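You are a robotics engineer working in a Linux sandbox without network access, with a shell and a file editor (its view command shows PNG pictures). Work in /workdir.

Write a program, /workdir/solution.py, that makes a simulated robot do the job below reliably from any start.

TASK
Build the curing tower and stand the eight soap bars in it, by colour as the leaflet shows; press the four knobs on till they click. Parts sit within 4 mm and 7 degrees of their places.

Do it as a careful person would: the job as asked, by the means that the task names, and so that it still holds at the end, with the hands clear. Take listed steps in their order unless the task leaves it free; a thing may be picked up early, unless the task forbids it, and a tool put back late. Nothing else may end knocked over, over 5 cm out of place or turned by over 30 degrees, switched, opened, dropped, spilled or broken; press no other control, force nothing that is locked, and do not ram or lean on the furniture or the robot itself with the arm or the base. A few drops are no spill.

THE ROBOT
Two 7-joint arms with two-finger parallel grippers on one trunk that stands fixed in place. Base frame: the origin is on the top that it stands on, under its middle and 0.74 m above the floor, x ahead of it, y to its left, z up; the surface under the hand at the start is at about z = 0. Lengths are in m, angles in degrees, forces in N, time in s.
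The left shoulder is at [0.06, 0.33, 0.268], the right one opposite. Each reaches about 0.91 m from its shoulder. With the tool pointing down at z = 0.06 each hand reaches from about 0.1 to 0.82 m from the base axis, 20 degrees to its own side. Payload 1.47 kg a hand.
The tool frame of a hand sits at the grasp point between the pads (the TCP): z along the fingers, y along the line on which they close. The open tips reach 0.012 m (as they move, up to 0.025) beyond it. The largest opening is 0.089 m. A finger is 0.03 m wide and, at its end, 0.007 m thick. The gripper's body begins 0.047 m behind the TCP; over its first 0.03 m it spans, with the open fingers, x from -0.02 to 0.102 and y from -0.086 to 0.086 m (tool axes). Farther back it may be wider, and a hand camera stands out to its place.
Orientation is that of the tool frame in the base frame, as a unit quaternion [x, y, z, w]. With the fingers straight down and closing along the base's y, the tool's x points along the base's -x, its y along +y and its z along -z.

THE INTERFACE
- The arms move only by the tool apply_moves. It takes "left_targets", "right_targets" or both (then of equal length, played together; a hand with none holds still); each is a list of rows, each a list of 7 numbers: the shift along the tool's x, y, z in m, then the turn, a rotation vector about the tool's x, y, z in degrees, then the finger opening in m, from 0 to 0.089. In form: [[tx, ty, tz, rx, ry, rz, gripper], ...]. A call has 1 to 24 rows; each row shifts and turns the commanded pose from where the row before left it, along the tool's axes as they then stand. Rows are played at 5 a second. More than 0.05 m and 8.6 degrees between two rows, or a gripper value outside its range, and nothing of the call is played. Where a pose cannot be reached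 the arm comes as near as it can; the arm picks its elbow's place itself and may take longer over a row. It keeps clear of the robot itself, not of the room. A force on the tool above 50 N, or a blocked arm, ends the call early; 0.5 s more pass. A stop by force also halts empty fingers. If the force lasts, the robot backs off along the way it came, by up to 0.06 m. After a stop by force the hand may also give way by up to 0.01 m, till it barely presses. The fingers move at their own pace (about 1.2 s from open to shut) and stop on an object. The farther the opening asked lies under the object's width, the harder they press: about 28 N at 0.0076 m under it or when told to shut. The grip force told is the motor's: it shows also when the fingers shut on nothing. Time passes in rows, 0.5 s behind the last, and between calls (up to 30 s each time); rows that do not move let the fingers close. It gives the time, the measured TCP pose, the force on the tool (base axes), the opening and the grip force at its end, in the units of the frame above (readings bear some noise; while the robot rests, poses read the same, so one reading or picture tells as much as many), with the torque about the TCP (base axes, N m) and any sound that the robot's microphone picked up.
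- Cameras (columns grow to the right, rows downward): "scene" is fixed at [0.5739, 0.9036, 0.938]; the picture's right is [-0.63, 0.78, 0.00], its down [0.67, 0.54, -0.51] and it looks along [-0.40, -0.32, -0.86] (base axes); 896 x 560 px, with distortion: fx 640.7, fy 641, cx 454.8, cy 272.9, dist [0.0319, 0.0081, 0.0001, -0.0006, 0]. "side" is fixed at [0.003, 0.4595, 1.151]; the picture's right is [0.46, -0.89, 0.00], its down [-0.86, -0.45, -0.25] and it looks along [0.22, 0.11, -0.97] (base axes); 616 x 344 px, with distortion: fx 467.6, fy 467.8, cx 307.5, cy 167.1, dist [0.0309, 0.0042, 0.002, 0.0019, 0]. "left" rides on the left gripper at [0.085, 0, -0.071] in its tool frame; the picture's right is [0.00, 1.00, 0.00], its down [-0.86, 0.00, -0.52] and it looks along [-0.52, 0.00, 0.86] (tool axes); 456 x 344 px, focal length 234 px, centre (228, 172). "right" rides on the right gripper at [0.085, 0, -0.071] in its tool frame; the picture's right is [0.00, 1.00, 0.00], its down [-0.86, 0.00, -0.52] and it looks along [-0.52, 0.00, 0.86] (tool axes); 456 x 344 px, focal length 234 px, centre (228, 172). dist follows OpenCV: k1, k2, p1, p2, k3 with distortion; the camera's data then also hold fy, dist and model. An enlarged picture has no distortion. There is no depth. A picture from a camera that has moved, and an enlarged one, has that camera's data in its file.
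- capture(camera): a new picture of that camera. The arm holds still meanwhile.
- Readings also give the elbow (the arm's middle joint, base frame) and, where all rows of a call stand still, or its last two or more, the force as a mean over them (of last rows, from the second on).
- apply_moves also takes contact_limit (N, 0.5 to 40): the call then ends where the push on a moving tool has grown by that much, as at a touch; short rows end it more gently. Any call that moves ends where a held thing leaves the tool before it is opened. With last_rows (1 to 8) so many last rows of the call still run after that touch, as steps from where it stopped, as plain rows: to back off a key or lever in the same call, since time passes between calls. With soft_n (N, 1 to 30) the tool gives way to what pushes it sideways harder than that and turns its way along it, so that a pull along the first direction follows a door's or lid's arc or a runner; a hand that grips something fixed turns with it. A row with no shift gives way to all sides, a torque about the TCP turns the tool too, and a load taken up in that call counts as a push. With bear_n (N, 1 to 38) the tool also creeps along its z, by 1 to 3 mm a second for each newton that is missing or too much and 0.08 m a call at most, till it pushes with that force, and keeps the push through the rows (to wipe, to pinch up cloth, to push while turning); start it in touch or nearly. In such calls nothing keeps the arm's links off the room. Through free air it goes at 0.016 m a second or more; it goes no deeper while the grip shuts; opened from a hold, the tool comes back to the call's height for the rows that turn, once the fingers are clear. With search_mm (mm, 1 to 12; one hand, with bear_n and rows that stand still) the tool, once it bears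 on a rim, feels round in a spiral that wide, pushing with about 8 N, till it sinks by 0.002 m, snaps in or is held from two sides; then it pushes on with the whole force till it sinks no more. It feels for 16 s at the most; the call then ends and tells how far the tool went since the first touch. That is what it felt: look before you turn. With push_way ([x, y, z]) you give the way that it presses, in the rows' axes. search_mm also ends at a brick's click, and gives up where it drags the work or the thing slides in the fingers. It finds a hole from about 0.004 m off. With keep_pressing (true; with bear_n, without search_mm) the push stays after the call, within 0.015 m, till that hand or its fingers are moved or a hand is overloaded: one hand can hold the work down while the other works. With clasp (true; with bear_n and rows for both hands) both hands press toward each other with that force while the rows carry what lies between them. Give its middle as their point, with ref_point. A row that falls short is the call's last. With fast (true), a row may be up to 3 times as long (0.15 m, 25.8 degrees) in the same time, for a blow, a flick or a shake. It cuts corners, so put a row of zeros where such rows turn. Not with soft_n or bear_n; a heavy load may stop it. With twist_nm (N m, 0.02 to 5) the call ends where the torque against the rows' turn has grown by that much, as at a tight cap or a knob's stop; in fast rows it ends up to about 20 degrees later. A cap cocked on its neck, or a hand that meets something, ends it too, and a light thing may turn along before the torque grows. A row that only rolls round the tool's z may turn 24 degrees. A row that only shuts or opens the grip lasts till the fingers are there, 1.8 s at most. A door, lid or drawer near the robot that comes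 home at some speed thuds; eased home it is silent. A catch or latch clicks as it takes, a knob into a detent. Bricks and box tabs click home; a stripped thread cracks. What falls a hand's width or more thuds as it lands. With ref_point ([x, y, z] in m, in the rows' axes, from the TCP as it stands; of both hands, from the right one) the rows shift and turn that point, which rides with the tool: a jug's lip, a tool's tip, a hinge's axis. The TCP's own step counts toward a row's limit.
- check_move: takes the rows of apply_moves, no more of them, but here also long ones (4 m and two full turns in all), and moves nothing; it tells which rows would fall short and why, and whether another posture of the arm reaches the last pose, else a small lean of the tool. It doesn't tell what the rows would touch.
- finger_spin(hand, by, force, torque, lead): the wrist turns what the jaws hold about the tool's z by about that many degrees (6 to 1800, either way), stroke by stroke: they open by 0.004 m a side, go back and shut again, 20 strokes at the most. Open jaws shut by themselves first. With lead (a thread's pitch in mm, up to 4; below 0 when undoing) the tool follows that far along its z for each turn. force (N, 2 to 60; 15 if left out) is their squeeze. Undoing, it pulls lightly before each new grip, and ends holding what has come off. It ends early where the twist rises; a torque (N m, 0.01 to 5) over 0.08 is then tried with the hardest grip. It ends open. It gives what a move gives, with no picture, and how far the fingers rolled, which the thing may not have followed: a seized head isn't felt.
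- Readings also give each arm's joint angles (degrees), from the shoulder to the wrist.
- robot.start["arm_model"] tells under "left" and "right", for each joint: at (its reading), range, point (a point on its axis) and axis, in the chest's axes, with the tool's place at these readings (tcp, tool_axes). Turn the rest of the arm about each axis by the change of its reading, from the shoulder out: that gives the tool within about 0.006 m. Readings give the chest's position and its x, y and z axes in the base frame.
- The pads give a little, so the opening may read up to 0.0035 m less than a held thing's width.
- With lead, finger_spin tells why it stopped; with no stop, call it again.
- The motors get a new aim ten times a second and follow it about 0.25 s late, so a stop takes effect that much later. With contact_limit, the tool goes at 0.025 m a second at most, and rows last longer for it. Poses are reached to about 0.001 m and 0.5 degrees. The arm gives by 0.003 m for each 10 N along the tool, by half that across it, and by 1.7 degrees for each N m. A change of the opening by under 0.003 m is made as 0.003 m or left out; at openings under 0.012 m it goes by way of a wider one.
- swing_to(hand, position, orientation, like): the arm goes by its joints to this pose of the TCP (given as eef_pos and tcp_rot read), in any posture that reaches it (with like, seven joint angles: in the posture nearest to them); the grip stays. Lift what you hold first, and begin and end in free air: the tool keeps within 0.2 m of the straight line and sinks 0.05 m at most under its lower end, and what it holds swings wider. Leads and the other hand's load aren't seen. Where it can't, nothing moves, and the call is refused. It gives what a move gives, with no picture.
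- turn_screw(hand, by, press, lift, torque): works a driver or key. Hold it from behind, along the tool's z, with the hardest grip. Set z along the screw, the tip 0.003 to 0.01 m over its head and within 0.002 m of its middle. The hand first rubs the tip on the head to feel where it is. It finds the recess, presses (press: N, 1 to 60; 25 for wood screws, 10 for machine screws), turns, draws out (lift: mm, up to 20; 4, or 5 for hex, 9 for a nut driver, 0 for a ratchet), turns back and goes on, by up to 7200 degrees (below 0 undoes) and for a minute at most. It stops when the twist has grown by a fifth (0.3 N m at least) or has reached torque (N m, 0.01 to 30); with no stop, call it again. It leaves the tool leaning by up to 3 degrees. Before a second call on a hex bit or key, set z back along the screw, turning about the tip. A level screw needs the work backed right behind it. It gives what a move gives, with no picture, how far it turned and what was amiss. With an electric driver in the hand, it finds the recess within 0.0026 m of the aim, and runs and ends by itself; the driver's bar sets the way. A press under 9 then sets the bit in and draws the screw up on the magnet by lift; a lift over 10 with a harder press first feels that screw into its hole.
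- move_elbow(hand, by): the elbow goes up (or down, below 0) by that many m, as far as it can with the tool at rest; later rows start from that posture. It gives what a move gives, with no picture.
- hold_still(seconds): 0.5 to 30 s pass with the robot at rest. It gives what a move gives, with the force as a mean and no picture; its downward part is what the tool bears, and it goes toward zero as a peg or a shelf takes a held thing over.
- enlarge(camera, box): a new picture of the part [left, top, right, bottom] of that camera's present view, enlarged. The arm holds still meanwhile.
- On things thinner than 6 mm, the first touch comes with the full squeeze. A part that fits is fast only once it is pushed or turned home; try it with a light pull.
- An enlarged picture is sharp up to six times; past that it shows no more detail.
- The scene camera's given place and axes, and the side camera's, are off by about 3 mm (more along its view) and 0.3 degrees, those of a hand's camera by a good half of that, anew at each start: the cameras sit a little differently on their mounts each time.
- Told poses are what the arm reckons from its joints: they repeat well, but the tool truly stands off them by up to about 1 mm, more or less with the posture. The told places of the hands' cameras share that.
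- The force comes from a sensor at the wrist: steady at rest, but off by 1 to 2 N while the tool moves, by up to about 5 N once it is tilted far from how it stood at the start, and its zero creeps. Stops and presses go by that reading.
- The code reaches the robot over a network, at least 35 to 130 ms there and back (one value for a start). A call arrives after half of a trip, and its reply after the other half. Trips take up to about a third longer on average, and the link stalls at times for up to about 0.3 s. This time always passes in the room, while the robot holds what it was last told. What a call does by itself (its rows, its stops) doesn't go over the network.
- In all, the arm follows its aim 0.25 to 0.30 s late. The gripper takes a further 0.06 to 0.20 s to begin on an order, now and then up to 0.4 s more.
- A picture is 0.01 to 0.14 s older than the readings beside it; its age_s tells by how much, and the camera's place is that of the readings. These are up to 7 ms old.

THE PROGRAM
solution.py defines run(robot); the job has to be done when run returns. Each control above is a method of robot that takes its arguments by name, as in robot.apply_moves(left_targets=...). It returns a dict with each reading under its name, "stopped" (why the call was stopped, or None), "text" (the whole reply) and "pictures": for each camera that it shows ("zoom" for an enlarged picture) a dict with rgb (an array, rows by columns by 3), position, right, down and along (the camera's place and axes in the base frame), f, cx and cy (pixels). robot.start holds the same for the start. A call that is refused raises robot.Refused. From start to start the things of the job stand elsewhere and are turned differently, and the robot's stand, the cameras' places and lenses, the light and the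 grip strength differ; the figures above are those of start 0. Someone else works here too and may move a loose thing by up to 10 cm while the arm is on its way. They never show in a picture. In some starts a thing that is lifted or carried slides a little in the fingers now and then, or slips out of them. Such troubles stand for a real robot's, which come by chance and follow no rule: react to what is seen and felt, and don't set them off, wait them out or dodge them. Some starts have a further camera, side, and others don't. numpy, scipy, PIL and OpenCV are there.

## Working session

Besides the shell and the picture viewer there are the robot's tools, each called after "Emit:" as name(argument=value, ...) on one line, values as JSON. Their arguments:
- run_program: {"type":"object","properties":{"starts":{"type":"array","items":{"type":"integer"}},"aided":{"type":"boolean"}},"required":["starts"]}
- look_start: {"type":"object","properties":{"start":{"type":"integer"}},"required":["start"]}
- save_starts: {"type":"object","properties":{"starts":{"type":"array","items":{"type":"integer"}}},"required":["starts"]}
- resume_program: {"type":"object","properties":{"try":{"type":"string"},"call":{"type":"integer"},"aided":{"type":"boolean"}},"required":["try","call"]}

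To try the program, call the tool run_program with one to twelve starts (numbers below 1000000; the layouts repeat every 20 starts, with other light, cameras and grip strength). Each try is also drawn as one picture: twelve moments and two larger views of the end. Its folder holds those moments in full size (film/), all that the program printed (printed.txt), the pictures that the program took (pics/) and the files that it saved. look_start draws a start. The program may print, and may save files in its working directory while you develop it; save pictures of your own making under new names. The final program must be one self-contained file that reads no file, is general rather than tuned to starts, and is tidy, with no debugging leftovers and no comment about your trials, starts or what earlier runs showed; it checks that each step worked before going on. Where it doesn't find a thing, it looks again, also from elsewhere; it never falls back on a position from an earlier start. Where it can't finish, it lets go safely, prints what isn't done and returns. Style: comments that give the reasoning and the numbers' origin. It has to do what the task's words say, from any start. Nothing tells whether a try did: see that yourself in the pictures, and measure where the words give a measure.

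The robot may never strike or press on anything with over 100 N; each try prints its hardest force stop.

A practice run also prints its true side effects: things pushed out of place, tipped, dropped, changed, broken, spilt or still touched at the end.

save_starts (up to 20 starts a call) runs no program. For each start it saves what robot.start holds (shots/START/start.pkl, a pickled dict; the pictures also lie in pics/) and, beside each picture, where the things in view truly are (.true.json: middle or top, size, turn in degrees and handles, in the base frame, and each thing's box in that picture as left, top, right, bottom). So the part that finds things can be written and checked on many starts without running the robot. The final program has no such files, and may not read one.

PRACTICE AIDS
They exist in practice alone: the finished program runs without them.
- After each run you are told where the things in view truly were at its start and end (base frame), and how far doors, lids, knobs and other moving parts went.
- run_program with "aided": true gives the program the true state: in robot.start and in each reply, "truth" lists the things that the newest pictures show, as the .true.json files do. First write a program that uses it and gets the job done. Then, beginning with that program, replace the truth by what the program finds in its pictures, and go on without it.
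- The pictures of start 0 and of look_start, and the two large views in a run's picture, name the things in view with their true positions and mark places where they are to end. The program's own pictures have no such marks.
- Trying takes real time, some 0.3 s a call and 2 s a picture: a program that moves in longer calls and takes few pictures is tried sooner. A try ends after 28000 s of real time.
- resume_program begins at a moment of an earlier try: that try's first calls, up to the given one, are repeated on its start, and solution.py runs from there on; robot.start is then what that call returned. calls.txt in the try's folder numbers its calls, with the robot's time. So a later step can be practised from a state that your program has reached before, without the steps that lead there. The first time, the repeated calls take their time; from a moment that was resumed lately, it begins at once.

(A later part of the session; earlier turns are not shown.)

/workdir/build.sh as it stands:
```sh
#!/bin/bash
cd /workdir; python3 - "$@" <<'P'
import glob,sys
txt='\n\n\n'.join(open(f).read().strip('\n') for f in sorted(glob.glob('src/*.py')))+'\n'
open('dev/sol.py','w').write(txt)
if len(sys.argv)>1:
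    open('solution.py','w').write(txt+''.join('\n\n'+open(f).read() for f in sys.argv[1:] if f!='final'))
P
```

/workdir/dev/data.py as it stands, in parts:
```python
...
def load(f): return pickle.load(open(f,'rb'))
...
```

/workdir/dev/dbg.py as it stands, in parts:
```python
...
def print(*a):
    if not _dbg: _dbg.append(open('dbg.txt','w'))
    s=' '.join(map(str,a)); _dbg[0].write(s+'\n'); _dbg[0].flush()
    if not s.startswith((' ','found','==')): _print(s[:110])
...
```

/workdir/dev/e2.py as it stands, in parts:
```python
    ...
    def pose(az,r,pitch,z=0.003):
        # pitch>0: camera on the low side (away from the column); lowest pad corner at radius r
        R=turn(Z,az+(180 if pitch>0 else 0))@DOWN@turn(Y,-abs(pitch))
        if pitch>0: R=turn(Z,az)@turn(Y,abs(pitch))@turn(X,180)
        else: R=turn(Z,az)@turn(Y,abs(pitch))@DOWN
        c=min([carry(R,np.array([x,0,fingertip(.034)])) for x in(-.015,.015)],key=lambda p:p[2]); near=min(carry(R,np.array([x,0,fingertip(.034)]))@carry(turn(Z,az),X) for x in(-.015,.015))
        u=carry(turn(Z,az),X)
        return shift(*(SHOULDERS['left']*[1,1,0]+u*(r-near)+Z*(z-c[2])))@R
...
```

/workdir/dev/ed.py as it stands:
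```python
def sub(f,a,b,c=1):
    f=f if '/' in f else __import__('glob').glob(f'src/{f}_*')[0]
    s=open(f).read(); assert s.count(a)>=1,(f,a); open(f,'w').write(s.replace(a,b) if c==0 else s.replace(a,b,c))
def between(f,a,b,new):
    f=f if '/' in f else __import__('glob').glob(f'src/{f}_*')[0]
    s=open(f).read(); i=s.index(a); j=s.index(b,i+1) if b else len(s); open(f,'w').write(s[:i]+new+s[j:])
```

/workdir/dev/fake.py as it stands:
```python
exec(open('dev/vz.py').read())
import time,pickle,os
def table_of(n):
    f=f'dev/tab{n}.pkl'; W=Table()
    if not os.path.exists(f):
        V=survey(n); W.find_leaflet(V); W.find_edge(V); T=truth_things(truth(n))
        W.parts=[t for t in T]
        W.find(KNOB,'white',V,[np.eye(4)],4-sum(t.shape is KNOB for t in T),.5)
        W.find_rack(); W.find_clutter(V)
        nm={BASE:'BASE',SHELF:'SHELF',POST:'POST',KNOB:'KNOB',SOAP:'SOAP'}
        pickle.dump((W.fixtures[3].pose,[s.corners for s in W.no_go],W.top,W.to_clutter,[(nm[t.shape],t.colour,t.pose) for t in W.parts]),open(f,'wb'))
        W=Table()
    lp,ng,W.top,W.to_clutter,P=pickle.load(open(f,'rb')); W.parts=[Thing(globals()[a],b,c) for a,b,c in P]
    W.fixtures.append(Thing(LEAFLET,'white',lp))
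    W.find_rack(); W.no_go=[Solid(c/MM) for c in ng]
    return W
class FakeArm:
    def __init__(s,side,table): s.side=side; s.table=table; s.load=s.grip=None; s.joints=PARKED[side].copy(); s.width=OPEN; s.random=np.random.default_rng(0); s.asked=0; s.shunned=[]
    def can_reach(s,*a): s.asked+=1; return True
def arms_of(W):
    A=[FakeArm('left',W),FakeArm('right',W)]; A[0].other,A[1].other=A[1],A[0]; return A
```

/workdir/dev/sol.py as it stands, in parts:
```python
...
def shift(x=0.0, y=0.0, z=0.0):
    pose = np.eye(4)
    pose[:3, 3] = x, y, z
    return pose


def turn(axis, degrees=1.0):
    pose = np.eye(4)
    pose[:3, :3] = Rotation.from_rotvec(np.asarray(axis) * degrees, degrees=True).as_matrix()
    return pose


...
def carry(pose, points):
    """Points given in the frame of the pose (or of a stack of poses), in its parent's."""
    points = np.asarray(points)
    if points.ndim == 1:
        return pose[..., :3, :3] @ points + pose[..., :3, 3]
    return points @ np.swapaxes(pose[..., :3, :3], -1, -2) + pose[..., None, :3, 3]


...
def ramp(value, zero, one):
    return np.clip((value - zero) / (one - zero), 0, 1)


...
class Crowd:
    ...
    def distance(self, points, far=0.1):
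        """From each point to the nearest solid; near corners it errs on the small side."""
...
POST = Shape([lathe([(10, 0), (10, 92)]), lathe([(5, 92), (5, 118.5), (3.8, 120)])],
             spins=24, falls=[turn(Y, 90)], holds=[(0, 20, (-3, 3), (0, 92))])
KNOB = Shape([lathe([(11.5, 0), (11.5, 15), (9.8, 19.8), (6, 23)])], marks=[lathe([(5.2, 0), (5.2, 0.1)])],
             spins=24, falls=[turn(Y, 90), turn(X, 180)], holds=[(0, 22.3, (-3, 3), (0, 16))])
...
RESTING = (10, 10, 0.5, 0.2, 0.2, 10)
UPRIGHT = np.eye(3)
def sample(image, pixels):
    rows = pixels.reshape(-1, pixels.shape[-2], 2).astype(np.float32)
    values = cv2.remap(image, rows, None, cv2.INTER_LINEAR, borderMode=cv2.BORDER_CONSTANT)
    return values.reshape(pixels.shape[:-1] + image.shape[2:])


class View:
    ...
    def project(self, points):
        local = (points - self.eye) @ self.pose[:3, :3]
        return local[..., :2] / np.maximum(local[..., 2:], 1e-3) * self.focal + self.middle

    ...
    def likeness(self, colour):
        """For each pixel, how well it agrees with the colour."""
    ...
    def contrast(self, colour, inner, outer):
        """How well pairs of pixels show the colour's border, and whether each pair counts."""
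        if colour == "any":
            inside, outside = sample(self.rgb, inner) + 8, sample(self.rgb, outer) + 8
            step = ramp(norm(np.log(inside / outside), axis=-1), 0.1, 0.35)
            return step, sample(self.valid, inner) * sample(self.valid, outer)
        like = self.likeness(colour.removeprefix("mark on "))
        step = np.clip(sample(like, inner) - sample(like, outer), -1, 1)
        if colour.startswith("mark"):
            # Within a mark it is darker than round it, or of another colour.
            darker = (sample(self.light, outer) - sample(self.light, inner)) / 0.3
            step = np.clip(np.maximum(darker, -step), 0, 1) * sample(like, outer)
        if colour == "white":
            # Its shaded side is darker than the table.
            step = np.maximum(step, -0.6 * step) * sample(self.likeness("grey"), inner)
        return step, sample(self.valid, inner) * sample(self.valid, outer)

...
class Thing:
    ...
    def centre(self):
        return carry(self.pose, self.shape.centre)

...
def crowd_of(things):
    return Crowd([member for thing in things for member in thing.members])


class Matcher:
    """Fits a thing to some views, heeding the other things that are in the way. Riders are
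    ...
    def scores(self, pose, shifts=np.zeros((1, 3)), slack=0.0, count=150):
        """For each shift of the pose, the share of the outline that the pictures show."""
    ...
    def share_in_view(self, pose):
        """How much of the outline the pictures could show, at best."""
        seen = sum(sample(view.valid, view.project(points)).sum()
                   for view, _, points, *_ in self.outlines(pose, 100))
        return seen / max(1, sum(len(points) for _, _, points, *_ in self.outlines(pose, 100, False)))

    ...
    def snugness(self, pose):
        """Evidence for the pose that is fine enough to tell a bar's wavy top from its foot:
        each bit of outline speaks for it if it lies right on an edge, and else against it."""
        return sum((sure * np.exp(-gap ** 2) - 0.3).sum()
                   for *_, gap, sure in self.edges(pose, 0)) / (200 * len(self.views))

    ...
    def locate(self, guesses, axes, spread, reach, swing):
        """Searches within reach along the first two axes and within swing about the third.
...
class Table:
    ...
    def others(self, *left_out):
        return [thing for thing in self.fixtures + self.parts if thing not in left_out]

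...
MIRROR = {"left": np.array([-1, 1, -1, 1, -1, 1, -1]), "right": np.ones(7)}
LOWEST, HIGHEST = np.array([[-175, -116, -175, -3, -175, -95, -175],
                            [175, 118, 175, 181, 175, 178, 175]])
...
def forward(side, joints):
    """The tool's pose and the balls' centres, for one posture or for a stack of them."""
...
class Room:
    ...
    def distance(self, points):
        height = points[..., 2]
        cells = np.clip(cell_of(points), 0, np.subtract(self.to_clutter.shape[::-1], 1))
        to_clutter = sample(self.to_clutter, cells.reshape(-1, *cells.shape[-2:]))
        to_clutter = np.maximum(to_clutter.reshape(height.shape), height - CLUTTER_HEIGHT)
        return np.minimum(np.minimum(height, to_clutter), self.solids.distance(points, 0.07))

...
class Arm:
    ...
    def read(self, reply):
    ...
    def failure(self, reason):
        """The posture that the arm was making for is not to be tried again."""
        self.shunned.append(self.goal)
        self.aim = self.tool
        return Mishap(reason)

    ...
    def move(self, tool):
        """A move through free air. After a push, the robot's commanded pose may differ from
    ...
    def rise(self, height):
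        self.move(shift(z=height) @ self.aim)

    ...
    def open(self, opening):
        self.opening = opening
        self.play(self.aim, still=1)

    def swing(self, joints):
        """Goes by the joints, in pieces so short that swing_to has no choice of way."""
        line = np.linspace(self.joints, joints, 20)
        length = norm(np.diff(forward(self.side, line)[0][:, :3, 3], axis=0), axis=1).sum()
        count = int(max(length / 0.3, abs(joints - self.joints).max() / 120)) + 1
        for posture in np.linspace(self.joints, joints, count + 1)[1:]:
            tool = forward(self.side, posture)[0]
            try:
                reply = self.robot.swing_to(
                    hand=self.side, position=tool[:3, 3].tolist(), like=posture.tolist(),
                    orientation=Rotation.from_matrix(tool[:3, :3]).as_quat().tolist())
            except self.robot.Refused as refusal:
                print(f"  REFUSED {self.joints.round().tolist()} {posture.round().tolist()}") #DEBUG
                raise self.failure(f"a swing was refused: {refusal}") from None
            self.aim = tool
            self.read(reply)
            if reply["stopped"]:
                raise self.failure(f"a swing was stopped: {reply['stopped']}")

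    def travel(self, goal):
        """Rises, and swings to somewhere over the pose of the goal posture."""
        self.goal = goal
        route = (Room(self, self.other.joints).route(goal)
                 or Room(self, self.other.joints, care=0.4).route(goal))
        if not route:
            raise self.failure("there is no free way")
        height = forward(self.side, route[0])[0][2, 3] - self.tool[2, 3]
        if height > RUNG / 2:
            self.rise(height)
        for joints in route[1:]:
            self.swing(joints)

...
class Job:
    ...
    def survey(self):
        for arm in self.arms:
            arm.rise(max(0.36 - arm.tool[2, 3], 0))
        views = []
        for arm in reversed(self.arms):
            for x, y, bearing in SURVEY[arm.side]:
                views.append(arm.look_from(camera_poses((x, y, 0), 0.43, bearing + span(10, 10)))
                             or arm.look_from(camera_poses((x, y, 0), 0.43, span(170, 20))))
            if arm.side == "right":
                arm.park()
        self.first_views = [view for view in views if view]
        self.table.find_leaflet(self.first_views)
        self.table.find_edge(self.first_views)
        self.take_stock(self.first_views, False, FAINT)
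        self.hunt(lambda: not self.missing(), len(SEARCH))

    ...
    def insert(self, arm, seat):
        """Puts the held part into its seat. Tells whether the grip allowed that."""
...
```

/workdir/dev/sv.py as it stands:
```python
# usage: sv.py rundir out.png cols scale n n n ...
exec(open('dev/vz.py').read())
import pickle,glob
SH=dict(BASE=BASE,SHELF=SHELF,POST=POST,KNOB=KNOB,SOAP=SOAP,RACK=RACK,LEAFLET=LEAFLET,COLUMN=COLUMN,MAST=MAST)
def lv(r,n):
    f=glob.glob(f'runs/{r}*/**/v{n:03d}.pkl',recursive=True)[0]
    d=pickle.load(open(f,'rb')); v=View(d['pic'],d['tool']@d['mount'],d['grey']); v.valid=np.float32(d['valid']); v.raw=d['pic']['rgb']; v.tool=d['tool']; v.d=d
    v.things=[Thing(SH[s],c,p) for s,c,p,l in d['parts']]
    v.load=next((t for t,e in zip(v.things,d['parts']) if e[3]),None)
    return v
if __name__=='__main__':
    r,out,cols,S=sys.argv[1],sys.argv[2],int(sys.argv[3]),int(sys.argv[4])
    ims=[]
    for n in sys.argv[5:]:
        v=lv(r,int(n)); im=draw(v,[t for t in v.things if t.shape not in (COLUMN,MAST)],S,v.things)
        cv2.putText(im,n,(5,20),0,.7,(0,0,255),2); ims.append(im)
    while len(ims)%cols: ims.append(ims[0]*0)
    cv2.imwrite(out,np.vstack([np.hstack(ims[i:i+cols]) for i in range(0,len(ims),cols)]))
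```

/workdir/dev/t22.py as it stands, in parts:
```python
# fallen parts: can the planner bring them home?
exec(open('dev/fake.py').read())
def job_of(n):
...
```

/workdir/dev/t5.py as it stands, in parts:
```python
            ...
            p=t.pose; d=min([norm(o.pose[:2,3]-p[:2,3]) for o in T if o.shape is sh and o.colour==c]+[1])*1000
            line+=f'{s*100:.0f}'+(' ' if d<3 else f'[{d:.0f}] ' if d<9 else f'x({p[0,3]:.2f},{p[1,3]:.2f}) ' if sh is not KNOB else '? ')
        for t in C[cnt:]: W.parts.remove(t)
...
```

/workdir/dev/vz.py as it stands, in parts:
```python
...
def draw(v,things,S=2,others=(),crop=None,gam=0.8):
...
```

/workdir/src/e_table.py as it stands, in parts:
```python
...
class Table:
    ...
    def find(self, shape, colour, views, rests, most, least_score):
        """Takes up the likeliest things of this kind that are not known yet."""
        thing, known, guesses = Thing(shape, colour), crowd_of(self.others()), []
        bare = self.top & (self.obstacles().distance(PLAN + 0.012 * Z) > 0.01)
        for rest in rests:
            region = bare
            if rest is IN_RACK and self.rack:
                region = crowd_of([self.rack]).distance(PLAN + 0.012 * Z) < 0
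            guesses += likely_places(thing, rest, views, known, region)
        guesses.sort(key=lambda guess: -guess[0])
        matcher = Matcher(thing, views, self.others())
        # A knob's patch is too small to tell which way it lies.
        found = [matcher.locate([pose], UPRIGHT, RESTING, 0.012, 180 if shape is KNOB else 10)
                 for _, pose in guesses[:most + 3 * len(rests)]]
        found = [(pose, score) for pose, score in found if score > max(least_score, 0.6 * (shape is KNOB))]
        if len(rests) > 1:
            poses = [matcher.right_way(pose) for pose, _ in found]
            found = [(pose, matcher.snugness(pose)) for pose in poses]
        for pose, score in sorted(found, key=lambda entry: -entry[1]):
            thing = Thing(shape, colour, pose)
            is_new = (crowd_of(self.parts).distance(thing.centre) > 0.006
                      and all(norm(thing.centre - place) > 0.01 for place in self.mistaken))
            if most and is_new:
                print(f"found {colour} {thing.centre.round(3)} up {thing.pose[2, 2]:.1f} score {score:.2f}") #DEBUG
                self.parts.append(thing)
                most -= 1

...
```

```bash
cd /workdir && cat > /tmp/x.py <<'E'
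import pickle,numpy as np
for n in range(20):
    s=pickle.load(open(f'shots/{n}/start.pkl','rb')); print(n,s['left_eef_pos'],np.round(s['left_joint angles']).astype(int).tolist(),s['right_eef_pos'],np.round(s['right_joint angles']).astype(int).tolist())
import glob
for f in sorted(glob.glob('runs/00[78]*/start.pkl'))[:20]:
    s=pickle.load(open(f,'rb')); print(f[9:16],s['left_eef_pos'],s['right_eef_pos'],end=' | ')
E
python3 /tmp/x.py
```

```text
0 [0.0681, 0.7304, 0.3441] [-87, -15, -2, 114, 0, 82, 92] [0.4632, 0.009, 0.289] [30, 10, 11, 95, -2, 75, -139]
1 [0.0684, 0.7303, 0.3078] [-86, -15, -3, 120, -1, 76, 92] [0.4627, 0.0088, 0.3209] [30, 10, 11, 90, -2, 80, -139]
2 [0.0687, 0.7304, 0.2464] [-90, -14, 1, 128, 0, 65, 91] [0.4629, 0.011, 0.3286] [30, 10, 11, 88, -2, 82, -138]
3 [0.0682, 0.7306, 0.3548] [-87, -15, -2, 112, 0, 83, 92] [0.3845, 0.0734, 0.3122] [45, 8, 7, 94, -1, 78, -128]
4 [0.0688, 0.7299, 0.2932] [-87, -15, -1, 122, 0, 73, 92] [0.4629, 0.0104, 0.3174] [36, 10, 5, 91, -1, 80, -139]
5 [0.069, 0.7306, 0.3156] [-87, -15, -2, 118, 0, 77, 92] [0.4619, 0.0311, 0.3139] [36, 12, 6, 88, -2, 80, -137]
6 [0.3614, 0.5293, 0.346] [-41, -23, 6, 120, 2, 83, 144] [0.463, 0.0, 0.3194] [30, 8, 10, 92, -2, 80, -140]
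7 [0.0684, 0.7305, 0.2973] [-88, -15, 0, 121, 0, 74, 91] [0.4339, -0.3301, 0.297] [82, -52, -56, 123, -40, 92, -142]
8 [0.0688, 0.7301, 0.3192] [-87, -15, -2, 118, 0, 78, 92] [0.4575, 0.0684, 0.2496] [41, 17, 5, 91, -2, 72, -134]
9 [0.0678, 0.73, 0.3539] [-87, -15, -2, 112, 0, 83, 91] [0.4623, 0.0255, 0.2485] [31, 12, 12, 98, -3, 69, -137]
10 [0.0685, 0.7302, 0.2529] [-88, -14, -1, 128, 0, 67, 91] [0.3884, 0.0498, 0.3363] [45, 5, 5, 94, 0, 82, -131]
11 [0.0683, 0.7303, 0.2786] [-88, -15, -1, 124, 0, 71, 91] [0.3837, 0.0768, 0.3358] [46, 8, 6, 89, -1, 82, -128]
12 [0.068, 0.7303, 0.3538] [-87, -15, -2, 112, 0, 83, 92] [0.3865, 0.0631, 0.2939] [46, 6, 4, 98, 0, 75, -129]
13 [0.0683, 0.7306, 0.354] [-86, -15, -2, 112, 0, 83, 92] [0.4625, 0.0121, 0.3389] [31, 10, 10, 86, -2, 84, -138]
14 [0.0683, 0.7299, 0.3412] [-87, -15, -2, 114, 0, 81, 92] [0.4911, 0.0033, 0.3484] [26, 14, 14, 80, -4, 86, -140]
15 [0.0688, 0.73, 0.3074] [-87, -16, -2, 120, 0, 75, 92] [0.4543, 0.0865, 0.2955] [44, 19, 4, 81, -1, 80, -133]
16 [0.0695, 0.7302, 0.2676] [-87, -15, -1, 126, 0, 69, 92] [0.4622, 0.0197, 0.2918] [36, 11, 6, 93, -1, 76, -138]
17 [0.0684, 0.7305, 0.3538] [-87, -15, -2, 112, 0, 83, 92] [0.3872, 0.0582, 0.3136] [42, 6, 8, 96, -1, 78, -130]
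18 [0.0686, 0.7304, 0.3218] [-86, -15, -2, 117, -1, 78, 92] [0.4631, -0.0002, 0.2858] [30, 8, 10, 97, -2, 74, -140]
19 [0.0687, 0.7302, 0.2802] [-86, -15, -3, 124, -1, 71, 92] [0.4632, 0.0095, 0.2865] [30, 10, 11, 96, -2, 75, -138]
start20 [0.0688, 0.7305, 0.2762] [0.4599, 0.0459, 0.2724] | start21 [0.0687, 0.7303, 0.2527] [0.3864, 0.0628, 0.3366] | start22 [0.068, 0.7304, 0.2818] [0.5419, 0.0171, 0.2529] | start23 [0.0688, 0.7304, 0.3547] [0.4625, 0.0162, 0.288] | start24 [0.069, 0.7305, 0.3429] [0.4631, 0.0037, 0.332] | start25 [0.0682, 0.7296, 0.3211] [0.4614, 0.0334, 0.344] | start26 [0.0688, 0.7306, 0.2823] [0.4548, 0.0871, 0.2916] | start27 [0.0687, 0.7303, 0.2768] [0.5496, -0.3304, 0.2769] | start28 [0.0685, 0.7303, 0.3235] [0.4622, 0.0276, 0.2506] | start29 [0.0681, 0.7304, 0.2534] [0.3898, 0.0374, 0.339] | start30 [0.0687, 0.7304, 0.3539] [0.4629, 0.0121, 0.2621] | start31 [0.0685, 0.7303, 0.3213] [0.3901, 0.0413, 0.3423] | start32 [0.069, 0.7301, 0.2476] [0.39, 0.0351, 0.3482] | start33 [0.068, 0.7305, 0.354] [0.3903, 0.0339, 0.324] | start34 [0.0691, 0.7303, 0.3537] [0.3891, 0.0438, 0.3471] | start35 [0.0685, 0.7301, 0.2769] [0.4554, 0.0817, 0.2648] | start36 [0.0684, 0.7302, 0.3538] [0.4572, 0.072, 0.2783] | start37 [0.0684, 0.7304, 0.3493] [0.39, 0.038, 0.3304] | start38 [0.0683, 0.7302, 0.3248] [0.3866, 0.062, 0.2884] | start39 [0.0688, 0.7304, 0.339] [0.4625, 0.0228, 0.3076] | 
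```

```bash
cd /workdir && export OMP_NUM_THREADS=1 && cat > /tmp/e.py <<'E'
exec(open('dev/ed.py').read())
sub('f','''LOWEST, HIGHEST = np.array([[-175, -116, -175, -3, -175, -95, -175],''','''# Less than the full ranges: swing_to will not carry a load past a straight wrist (joint 6
# at 0), nor fold the upper arm back to the level (joint 2).
LOWEST, HIGHEST = np.array([[-175, -88, -175, -3, -175, 0, -175],''')
sub('d','''            # Its shaded side is darker than the table.
            step = np.maximum(step, -0.6 * step) * sample(self.likeness("grey"), inner)
''','''            # Its shaded side is darker than the table. In shadow both take on a warm tint.
            tint = 0.25 * ramp(sample(self.light, outer), -0.25, -0.9)
            step = (np.maximum(step, -0.6 * step) * ramp(sample(self.light, inner), -1.3, -1.0)
                    * ramp(sample(self.saturation, inner) - tint, 0.26, 0.16))
''')
between('h','        for posture in np.linspace(self.joints, joints, count + 1)[1:]:','    def travel','''        stops, refusals = list(np.linspace(self.joints, joints, count + 1)[1:]), 0
        while stops:
            tool = forward(self.side, stops[0])[0]
            try:
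                reply = self.robot.swing_to(
                    hand=self.side, position=tool[:3, 3].tolist(), like=stops[0].tolist(),
                    orientation=Rotation.from_matrix(tool[:3, :3]).as_quat().tolist())
            except self.robot.Refused as refusal:
                print(f"  REFUSED {self.joints.round().tolist()} {stops[0].round().tolist()}") #DEBUG
                # It often finds a way for half of the piece where it finds none for the whole.
                stops.insert(0, (self.joints + stops[0]) / 2)
                refusals += 1
                if refusals > 3:
                    raise self.failure(f"a swing was refused: {refusal}") from None
                continue
            del stops[0]
            self.aim = tool
            self.read(reply)
            if reply["stopped"]:
                raise self.failure(f"a swing was stopped: {reply['stopped']}")

''')
sub('i','''            arm.rise(max(0.36 - arm.tool[2, 3], 0))
''','''            # Up over all that may stand on the table, then back from the wall.
            arm.rise(max(0.36 - arm.tool[2, 3], 0))
            arm.move(shift(min(0.47 - arm.tool[0, 3], 0)) @ arm.aim)
''')
E
python3 /tmp/e.py; ./build.sh; cat > /tmp/x.py <<'E'
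import sys; __name__='x'
exec(open('dev/sv.py').read())
rng=np.random.default_rng(0)
for r in ['021_start43','021_start44','021_start45','021_start41','021_start46']:
    S=[];F=[]
    for n in range(7,70):
        try: v=lv(r,n)
        except: continue
        for k in v.things:
            if k.shape is KNOB and k.pose[2,3]<.005 and k is not v.load and k.pose[2,2]>.9:
                m=Matcher(k,[v],[t for t in v.things if t is not k])
                if m.share_in_view(k.pose)>.5 and norm(k.centre-v.eye)<.35:
                    S.append((m.locate([k.pose],UPRIGHT,RESTING,.008,8)[1],n))
                    p=turn(Z,rng.uniform(0,360))[:3,0]*.045; P=shift(*p)@k.pose
                    if m.share_in_view(P)>.5 and crowd_of(v.things).distance(carry(P,KNOB.centre))>.02: F.append((m.locate([P],UPRIGHT,RESTING,.008,8)[1],n))
    print(r,len(S),'true low',[(round(float(a),2),b) for a,b in sorted(S)[:6]],'false high',[(round(float(a),2),b) for a,b in sorted(F)[-5:]],len(F))
E
python3 /tmp/x.py
```

```text
021_start43 93 true low [(0.35, 69), (0.43, 9), (0.54, 37), (0.61, 62), (0.62, 65), (0.62, 59)] false high [(0.43, 48), (0.44, 54), (0.45, 48), (0.5, 45), (0.63, 52)] 65
021_start44 40 true low [(0.48, 30), (0.6, 34), (0.62, 10), (0.63, 18), (0.64, 22), (0.67, 30)] false high [(0.25, 17), (0.28, 11), (0.3, 43), (0.34, 51), (0.41, 28)] 27
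021_start45 37 true low [(0.45, 11), (0.52, 8), (0.54, 32), (0.57, 18), (0.58, 37), (0.59, 21)] false high [(0.29, 28), (0.31, 33), (0.38, 11), (0.43, 32), (0.53, 45)] 21
021_start41 29 true low [(0.62, 37), (0.64, 33), (0.64, 18), (0.64, 28), (0.66, 10), (0.66, 35)] false high [(0.2, 55), (0.21, 52), (0.22, 34), (0.24, 26), (0.37, 59)] 20
021_start46 46 true low [(0.53, 13), (0.56, 10), (0.61, 46), (0.62, 21), (0.63, 34), (0.64, 27)] false high [(0.21, 52), (0.22, 32), (0.27, 21), (0.41, 20), (0.42, 66)] 33
```

```bash
cd /workdir && export OMP_NUM_THREADS=1 && cat > /tmp/e.py <<'E'
exec(open('dev/ed.py').read())
between('d','        like = self.likeness(colour.removeprefix','        return step, sample(self.valid, inner) * sample(self.valid, outer)\n\n    def edge_near','''        like = self.likeness(colour.removeprefix("mark on "))
        step = sample(like, inner) - sample(like, outer)
        if colour.startswith("mark"):
            # Within a mark it is darker than round it, or of another colour.
            darker = (sample(self.light, outer) - sample(self.light, inner)) / 0.3
            step = np.clip(np.maximum(darker, -step), 0, 1) * sample(like, outer)
        if colour == "white":
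            # A shadow's border is soft: its slope goes on beyond the pair, and is taken off.
            wide = sample(like, 2 * inner - outer) - sample(like, 2 * outer - inner)
            step = np.clip(step - np.clip((wide - step) / 2, np.minimum(step, 0), np.maximum(step, 0)), -1, 1)
            # The shaded side is darker than the table. In shadow both take on a warm tint.
            tint = 0.25 * ramp(sample(self.light, outer), -0.25, -0.9)
            step = (np.maximum(step, -0.6 * step) * ramp(sample(self.light, inner), -1.3, -1.0)
                    * ramp(sample(self.saturation, inner) - tint, 0.26, 0.16))
''')
E
python3 /tmp/e.py; ./build.sh; python3 /tmp/x.py
```

```text
021_start43 93 true low [(0.24, 69), (0.36, 66), (0.37, 9), (0.5, 37), (0.53, 35), (0.55, 23)] false high [(0.24, 24), (0.27, 28), (0.28, 48), (0.35, 45), (0.41, 54)] 65
021_start44 40 true low [(0.43, 30), (0.49, 18), (0.49, 38), (0.57, 36), (0.58, 34), (0.59, 10)] false high [(0.16, 17), (0.16, 22), (0.17, 51), (0.18, 11), (0.19, 33)] 27
021_start45 37 true low [(0.3, 11), (0.36, 18), (0.48, 41), (0.49, 32), (0.53, 8), (0.54, 25)] false high [(0.14, 28), (0.14, 48), (0.16, 45), (0.18, 33), (0.28, 32)] 21
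021_start41 29 true low [(0.57, 32), (0.58, 28), (0.61, 37), (0.61, 35), (0.62, 45), (0.63, 10)] false high [(0.1, 34), (0.1, 13), (0.1, 58), (0.11, 28), (0.28, 59)] 20
021_start46 46 true low [(0.46, 8), (0.47, 13), (0.52, 21), (0.52, 10), (0.55, 46), (0.56, 34)] false high [(0.16, 22), (0.17, 21), (0.18, 32), (0.21, 66), (0.26, 20)] 33
```

```bash
cd /workdir && export OMP_NUM_THREADS=1 && cat > dev/t23.py <<'E'
# knob scores in the survey views
exec(open('dev/fake.py').read())
import io,contextlib
for n in map(int,sys.argv[1:]):
    W=table_of(n); V=survey(n); K=[p for p in W.parts if p.shape is KNOB]; W.parts=[p for p in W.parts if p not in K]
    o=io.StringIO(); k=len(W.parts)
    with contextlib.redirect_stdout(o): W.find(KNOB,'white',V,[np.eye(4)],7,0.1)
    sc=[float(l.split()[-1]) for l in o.getvalue().splitlines()]
    print(n,len(K),' '.join(f'{s*100:.0f}'+('' if min(norm(t.centre-q.centre) for q in K)<.003 else f'x({t.centre[0]:.2f},{t.centre[1]:.2f})') for t,s in zip(W.parts[k:],sc)),flush=True)
E
sed -i 's/max(least_score, 0.6 \* (shape is KNOB))/least_score/' src/e_table.py; ./build.sh; (python3 dev/t23.py $(seq 20 29) > /tmp/o1 &  python3 dev/t23.py $(seq 30 39) > /tmp/o2; wait); cat /tmp/o1 /tmp/o2
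```

```text
20 4 76 75 66 63 51x(0.20,-0.15) 49x(0.34,-0.16) 46x(0.24,-0.12)
21 4 75 72 68 61 48x(-0.06,-0.04) 30x(-0.07,-0.25) 27x(0.12,0.67)
22 4 75 70 70 66 48x(0.19,-0.26) 42x(-0.06,-0.04) 38x(0.24,-0.23)
23 4 75 72 70 68 48x(0.33,-0.25) 45x(0.19,-0.29) 43x(-0.06,-0.03)
24 4 71 67 67 66 44x(0.20,-0.26) 43x(-0.06,-0.03) 42x(0.23,-0.23)
25 4 71 61 59 55 38x(-0.06,-0.03) 28x(0.33,0.56) 24x(-0.06,0.34)
26 4 74 68 67 65 41x(-0.06,-0.03) 34x(-0.06,-0.25) 25x(0.22,-0.09)
27 4 73 72 67x(0.15,0.18) 65 52 42x(-0.06,-0.03) 41x(0.23,-0.23)
28 3 70 70 64x(0.09,0.22) 52x(0.35,-0.27) 47x(0.19,-0.27) 40x(0.24,-0.22) 39x(-0.06,-0.03)
29 4 72 69 66 66 55x(0.35,-0.27) 52x(0.34,-0.25) 45x(0.19,-0.27)
30 4 79 68 67 64 44x(-0.06,-0.03) 29x(0.22,-0.10) 26x(0.11,0.67)
31 3 73 71 68 48x(0.19,-0.28) 40x(0.24,-0.23) 35x(0.26,-0.22) 25x(0.13,0.78)
32 4 76 72 69 66 47x(-0.07,-0.04) 31x(-0.07,-0.08) 25x(-0.07,-0.25)
33 4 79 72 66 63 44x(-0.06,-0.03) 31x(-0.01,0.66) 28x(0.06,0.52)
34 4 71 69 68 60 48x(0.20,-0.15) 37x(0.27,-0.12) 37x(-0.06,0.86)
35 4 67 66 66 64 46x(0.10,0.57) 33x(0.14,0.57) 33x(-0.07,-0.23)
36 4 72 69 65 63 51x(0.35,-0.27) 46x(0.19,-0.26) 43x(0.19,-0.29)
37 4 77 75 68 60 50x(-0.07,-0.03) 42x(-0.07,-0.25) 34x(-0.06,0.33)
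38 4 81 66 65 64 50x(0.34,-0.15) 49x(0.19,-0.18) 38x(0.27,-0.12)
39 3 69 66 65x(0.12,0.18) 60 42x(0.19,-0.28) 42x(-0.06,-0.03) 40x(0.23,-0.23)
```

```bash
cd /workdir && export OMP_NUM_THREADS=1 && python3 - <<'E'
s=open('dev/t23.py').read()
s=s.replace("f'{s*100:.0f}'+","f'{s*100:.0f}/{100*Matcher(t,V,W.others(t)).snugness(t.pose):.0f}/{100*Matcher(Thing(KNOB,\"any\",t.pose),V,W.others(t)).scores(t.pose)[0]:.0f}'+").replace("f'x({t.centre[0]:.2f},{t.centre[1]:.2f})'","'x'")
open('dev/t23.py','w').write(s)
E
(python3 dev/t23.py $(seq 20 29) > /tmp/o1 &  python3 dev/t23.py $(seq 30 39) > /tmp/o2; wait); cat /tmp/o1 /tmp/o2; cat > /tmp/x.py <<'E'
exec(open('dev/fake.py').read())
ims=[]
for n,(x,y) in [(29,(.35,-.27)),(20,(.2,-.15)),(20,(.34,-.16)),(29,(.19,-.27)),(37,(-.07,-.03)),(35,(.10,.57))]:
    V=survey(n); p=np.array([x,y,.012]); v=min(V,key=lambda v:norm(v.project(p)-v.half)); c=np.clip(v.project(p).astype(int),40,[416,304]); im=v.raw[:,:,::-1].copy(); cv2.circle(im,v.project(p).astype(int).tolist(),14,(0,0,255),1)
    ims.append(cv2.resize(im[c[1]-40:c[1]+40,c[0]-40:c[0]+40],None,fx=3,fy=3,interpolation=cv2.INTER_CUBIC))
cv2.imwrite('/tmp/a.png',np.hstack(ims))
E
python3 /tmp/x.py
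```

```text
20 4 76/-2/85 75/-1/82 66/-0/79 63/3/80 51/-4/52x 49/-7/51x 46/-6/48x
21 4 75/2/87 72/-1/80 68/-0/86 61/-9/72 48/1/52x 30/-9/40x 27/-11/36x
22 4 75/1/88 70/-0/77 70/-3/87 66/5/81 48/-6/52x 42/0/48x 38/-6/43x
23 4 75/4/83 72/-3/75 70/1/81 68/-0/79 48/-6/50x 45/-6/42x 43/-0/47x
24 4 71/8/86 67/-2/84 67/-2/77 66/7/84 44/-6/48x 43/0/45x 42/-5/48x
25 4 71/-3/88 61/-8/72 59/-5/64 55/-6/76 38/-0/48x 28/-11/39x 24/-5/28x
26 4 74/1/83 68/12/87 67/3/78 65/4/86 41/0/48x 34/-9/42x 25/-6/32x
27 4 73/-0/89 72/-1/78 67/-0/81x 65/6/88 52/-6/53 42/-0/42x 41/-5/48x
28 3 70/3/78 70/-2/85 64/0/81x 52/-8/53x 47/-6/47x 40/-6/50x 39/-0/43x
29 4 72/1/79 69/7/83 66/4/79 66/-2/81 55/-5/62x 52/-3/54x 45/-7/49x
30 4 79/5/84 68/-8/82 67/3/85 64/8/80 44/0/47x 29/-6/39x 26/-11/35x
31 3 73/5/82 71/1/78 68/4/85 48/-7/47x 40/-6/46x 35/-6/43x 25/-4/46x
32 4 76/-4/85 72/-0/87 69/1/83 66/3/82 47/0/56x 31/-3/31x 25/-9/28x
33 4 79/3/87 72/9/78 66/11/80 63/-5/77 44/0/48x 31/-14/38x 28/-10/32x
34 4 71/5/81 69/5/86 68/-2/75 60/4/81 48/-6/51x 37/-7/46x 37/-4/41x
35 4 67/2/78 66/5/84 66/-4/88 64/2/77 46/-2/53x 33/-8/45x 33/-9/43x
36 4 72/5/76 69/0/83 65/5/82 63/0/69 51/-8/51x 46/-4/49x 43/-4/52x
37 4 77/-2/87 75/5/82 68/8/89 60/-10/75 50/1/51x 42/-8/49x 34/-4/35x
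38 4 81/5/87 66/-0/79 65/8/82 64/-2/84 50/-6/54x 49/-5/49x 38/-7/46x
39 3 69/4/85 66/8/86 65/5/84x 60/-2/81 42/-7/44x 42/0/45x 40/-5/52x
```

View /tmp/a.png

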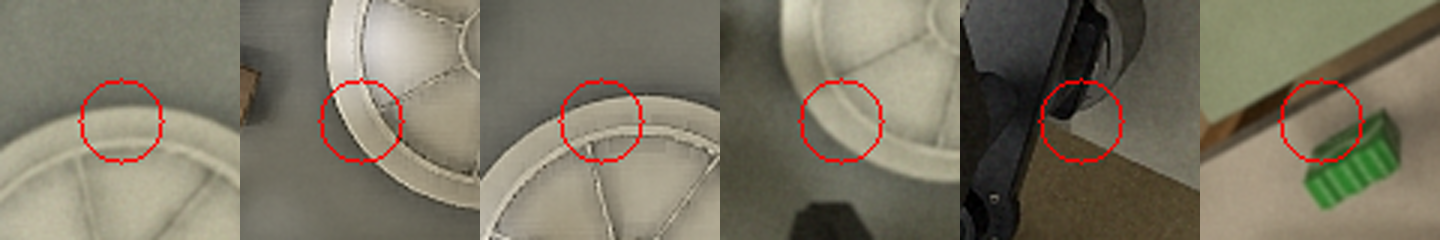

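```bash
cd /workdir && export OMP_NUM_THREADS=1 && cat > /tmp/e.py <<'E'
exec(open('dev/ed.py').read())
between('d',"            step = np.clip(step - np.clip((wide",'        return step, sample(self.valid, inner) * sample(self.valid, outer)\n\n    def edge_near','''            sharp = abs(step) - np.maximum((wide - step) * np.sign(step) / 2, 0)
            # The shaded side is darker than the table. In shadow both take on a warm tint.
            tint = 0.25 * ramp(sample(self.light, outer), -0.25, -0.9)
            step = (ramp(sharp, 0.1, 0.9) * ramp(sample(self.light, inner), -1.3, -1.0)
                    * ramp(sample(self.saturation, inner) - tint, 0.26, 0.16))
''')
s=open('dev/t23.py').read()
s=s.replace("""/{100*Matcher(t,V,W.others(t)).snugness(t.pose):.0f}/{100*Matcher(Thing(KNOB,"any",t.pose),V,W.others(t)).scores(t.pose)[0]:.0f}""","")
s=s.replace("flush=True","'leaflet',Matcher(W.fixtures[3],V,W.fixtures[:3]).scores(W.fixtures[3].pose).round(2),end=' | ',flush=True")
open('dev/t23.py','w').write(s)
E
python3 /tmp/e.py; ./build.sh; (python3 dev/t23.py $(seq 20 29) > /tmp/o1 &  python3 dev/t23.py $(seq 30 39) > /tmp/o2; wait); cat /tmp/o1 /tmp/o2; cat > dev/t24.py <<'E'
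import sys; __name__='x'
exec(open('dev/sv.py').read())
rng=np.random.default_rng(0)
for r in ['021_start43','021_start44','021_start45','021_start41','021_start46']:
    S=[];F=[]
    for n in range(7,66):
        try: v=lv(r,n)
        except: continue
        for k in v.things:
            if k.shape is KNOB and k.pose[2,3]<.005 and k is not v.load and k.pose[2,2]>.9:
                m=Matcher(k,[v],[t for t in v.things if t is not k])
                if m.share_in_view(k.pose)>.5 and norm(k.centre-v.eye)<.35:
                    S.append((m.locate([k.pose],UPRIGHT,RESTING,.008,8)[1],n))
                    p=turn(Z,rng.uniform(0,360))[:3,0]*.045; P=shift(*p)@k.pose
                    if m.share_in_view(P)>.5 and crowd_of(v.things).distance(carry(P,KNOB.centre))>.02: F.append((m.locate([P],UPRIGHT,RESTING,.008,8)[1],n))
    print(r,len(S),'true low',[(round(float(a),2),b) for a,b in sorted(S)[:6]],'false high',[(round(float(a),2),b) for a,b in sorted(F)[-5:]],len(F))
E
echo; python3 dev/t24.py
```

```text
20 4 79 76 76 71 56x 55x 54x leaflet [0.98] | 21 4 87 80 79 69 47x 27x 27x leaflet [0.97] | 22 4 87 84 80 74 52x 45x 40x leaflet [0.91] | 23 4 84 78 75 74 59x 45x 42x leaflet [0.83] | 24 4 85 83 80 76 46x 45x 42x leaflet [0.93] | 25 4 85 67 66 63 38x 30x 28x leaflet [0.84] | 26 4 86 84 83 77 40x 30x 27x leaflet [0.96] | 27 4 86 83 81x 78 52 48x 46x leaflet [0.96] | 28 3 79x 77 75 57x 46x 46x 43x leaflet [0.8] | 29 4 81 80 76 74 55x 52x 47x leaflet [0.92] | 30 4 83 80 80 73 42x 27x 26x leaflet [0.72] | 31 3 84 82 77 49x 47x 45x 43x leaflet [0.82] | 32 4 87 81 81 80 46x 28x 22x leaflet [0.97] | 33 4 83 81 74 73 42x 34x 31x leaflet [0.95] | 34 4 83 78 71 68 50x 44x 35x leaflet [0.78] | 35 4 81 81 76 72 46x 32x 28x leaflet [0.93] | 36 4 82 81 76 70 54x 50x 48x leaflet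 [0.93] | 37 4 86 85 82 73 48x 39x 32x leaflet [0.96] | 38 4 83 78 77 77 55x 51x 46x leaflet [0.87] | 39 3 82 79x 78 77 47x 46x 41x leaflet [0.92] | 
021_start43 90 true low [(0.52, 9), (0.56, 23), (0.63, 35), (0.65, 24), (0.65, 37), (0.66, 59)] false high [(0.29, 48), (0.3, 25), (0.34, 45), (0.35, 54), (0.35, 47)] 63
021_start44 40 true low [(0.56, 18), (0.63, 30), (0.64, 10), (0.64, 34), (0.65, 36), (0.68, 19)] false high [(0.12, 17), (0.12, 56), (0.16, 57), (0.19, 19), (0.34, 30)] 30
021_start45 37 true low [(0.34, 11), (0.6, 32), (0.63, 35), (0.64, 37), (0.64, 25), (0.65, 39)] false high [(0.15, 29), (0.19, 37), (0.22, 21), (0.25, 15), (0.3, 54)] 22
021_start41 29 true low [(0.58, 45), (0.66, 32), (0.68, 28), (0.7, 49), (0.71, 35), (0.73, 37)] false high [(0.11, 30), (0.16, 31), (0.21, 36), (0.24, 58), (0.33, 52)] 21
021_start46 41 true low [(0.42, 8), (0.5, 13), (0.6, 46), (0.66, 49), (0.66, 21), (0.7, 11)] false high [(0.15, 27), (0.16, 54), (0.18, 58), (0.25, 39), (0.28, 25)] 29
```

```bash
cd /workdir && python3 - <<'E'
import glob,re,collections
T=collections.defaultdict(list);N=collections.defaultdict(list)
for f in glob.glob('runs/0[12][0189]*/dbg.txt')+glob.glob('runs/01[78]*/printed.txt'):
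    for l in open(f):
        m=re.match(r'\s+review (\w+) ([\d.]+) share ([\d.]+) score ([-\d.]+)',l)
        if m: (T if m[2]=='0.00' else N)[m[1]].append(float(m[4]))
for k in T: print(k,'target',len(T[k]),sorted(T[k])[:8],'neigh',len(N[k]),sorted(N[k])[:12])
E
```

```text
purple target 25 [0.75, 0.76, 0.77, 0.78, 0.79, 0.79, 0.8, 0.8] neigh 36 [0.57, 0.58, 0.59, 0.6, 0.61, 0.61, 0.62, 0.63, 0.64, 0.64, 0.64, 0.64]
green target 42 [0.0, 0.01, 0.02, 0.17, 0.28, 0.39, 0.57, 0.65] neigh 20 [0.0, 0.01, 0.38, 0.63, 0.68, 0.69, 0.74, 0.84, 0.85, 0.85, 0.85, 0.86]
brown target 36 [0.4, 0.44, 0.45, 0.45, 0.46, 0.46, 0.5, 0.52] neigh 123 [0.36, 0.39, 0.41, 0.45, 0.45, 0.46, 0.5, 0.5, 0.61, 0.61, 0.62, 0.63]
wood target 9 [0.91, 0.91, 0.92, 0.92, 0.94, 0.94, 0.98, 0.98] neigh 47 [0.04, 0.78, 0.78, 0.83, 0.84, 0.85, 0.86, 0.87, 0.87, 0.87, 0.87, 0.87]
white target 42 [0.4, 0.43, 0.45, 0.46, 0.46, 0.48, 0.51, 0.52] neigh 228 [0.22, 0.25, 0.3, 0.32, 0.33, 0.34, 0.36, 0.4, 0.4, 0.41, 0.42, 0.45]
yellow target 8 [0.76, 0.88, 0.89, 0.9, 0.92, 0.94, 0.94, 0.96] neigh 172 [0.47, 0.53, 0.57, 0.57, 0.57, 0.61, 0.61, 0.63, 0.64, 0.64, 0.64, 0.65]
pink target 8 [0.95, 0.96, 0.97, 0.98, 0.98, 0.98, 0.99, 1.0] neigh 108 [0.64, 0.74, 0.75, 0.75, 0.76, 0.76, 0.78, 0.79, 0.8, 0.8, 0.81, 0.83]
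```

```bash
cd /workdir && export OMP_NUM_THREADS=1 && sed -i 's/if score > least_score\]/if score > max(least_score, 0.61 * (shape is KNOB))]/' src/e_table.py && ./build.sh && for f in runs/021*/dbg.txt; do grep -B1 "review brown 0.00" $f | grep -o "\[v[0-9]*\|score [0-9.]*" | paste - - | tr '\n' ' '; echo $f; done
```

```text
score 0.76	score 0.44 score 0.80	score 0.90 [v37	score 0.84 [v41	score 0.82 runs/021_start41/dbg.txt
score 0.83	score 0.45 score 0.66	score 0.57 [v33	score 0.40 [v37	score 0.55 runs/021_start43/dbg.txt
[v28	score 0.59 [v34	score 0.55 [v38	score 0.73 [v43	score 0.50 runs/021_start44/dbg.txt
[v25	score 0.74 [v29	score 0.84 [v33	score 0.80 [v37	score 0.88 runs/021_start45/dbg.txt
score 0.64	score 0.64 [v47	score 0.87 [v54	score 0.75 [v58	score 0.77 runs/021_start46/dbg.txt
runs/021_start47/dbg.txt
```

```bash
cd /workdir && export OMP_NUM_THREADS=1 && cat > /tmp/x.py <<'E'
import sys; __name__='x'
exec(open('dev/sv.py').read())
ims=[]
for r,n in (('021_start43',33),('021_start43',37),('021_start44',43),('021_start44',34),('021_start45',37)):
    v=lv(r,n); k=min([t for t in v.things if t.shape is POST],key=lambda t:norm((t.centre-v.tool[:3,3])[:2])); O=[t for t in v.things if t is not k]
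    m=Matcher(k,[v],O); pose,s=m.locate([k.pose],UPRIGHT,RESTING,.008,8); k.pose=pose
    print(r,n,s.round(2),Matcher(Thing(POST,'any',pose),[v],O).scores(pose).round(2))
    c=np.clip(v.project(carry(pose,.08*Z)).astype(int),70,[386,274]); cr=(c[0]-70,c[1]-70,c[0]+70,c[1]+70)
    a=draw(v,[k],2,O,crop=cr,gam=.8); b=cv2.resize((v.likeness('brown')*255).astype(np.uint8)[cr[1]:cr[3],cr[0]:cr[2]],None,fx=2,fy=2)
    ims.append(np.vstack([a,cv2.cvtColor(b,cv2.COLOR_GRAY2BGR)]))
cv2.imwrite('/tmp/a.png',np.hstack(ims))
E
python3 /tmp/x.py
```

```text
021_start43 33 0.4 [0.75]
021_start43 37 0.55 [0.86]
021_start44 43 0.5 [0.93]
021_start44 34 0.55 [0.9]
021_start45 37 0.88 [1.]
```

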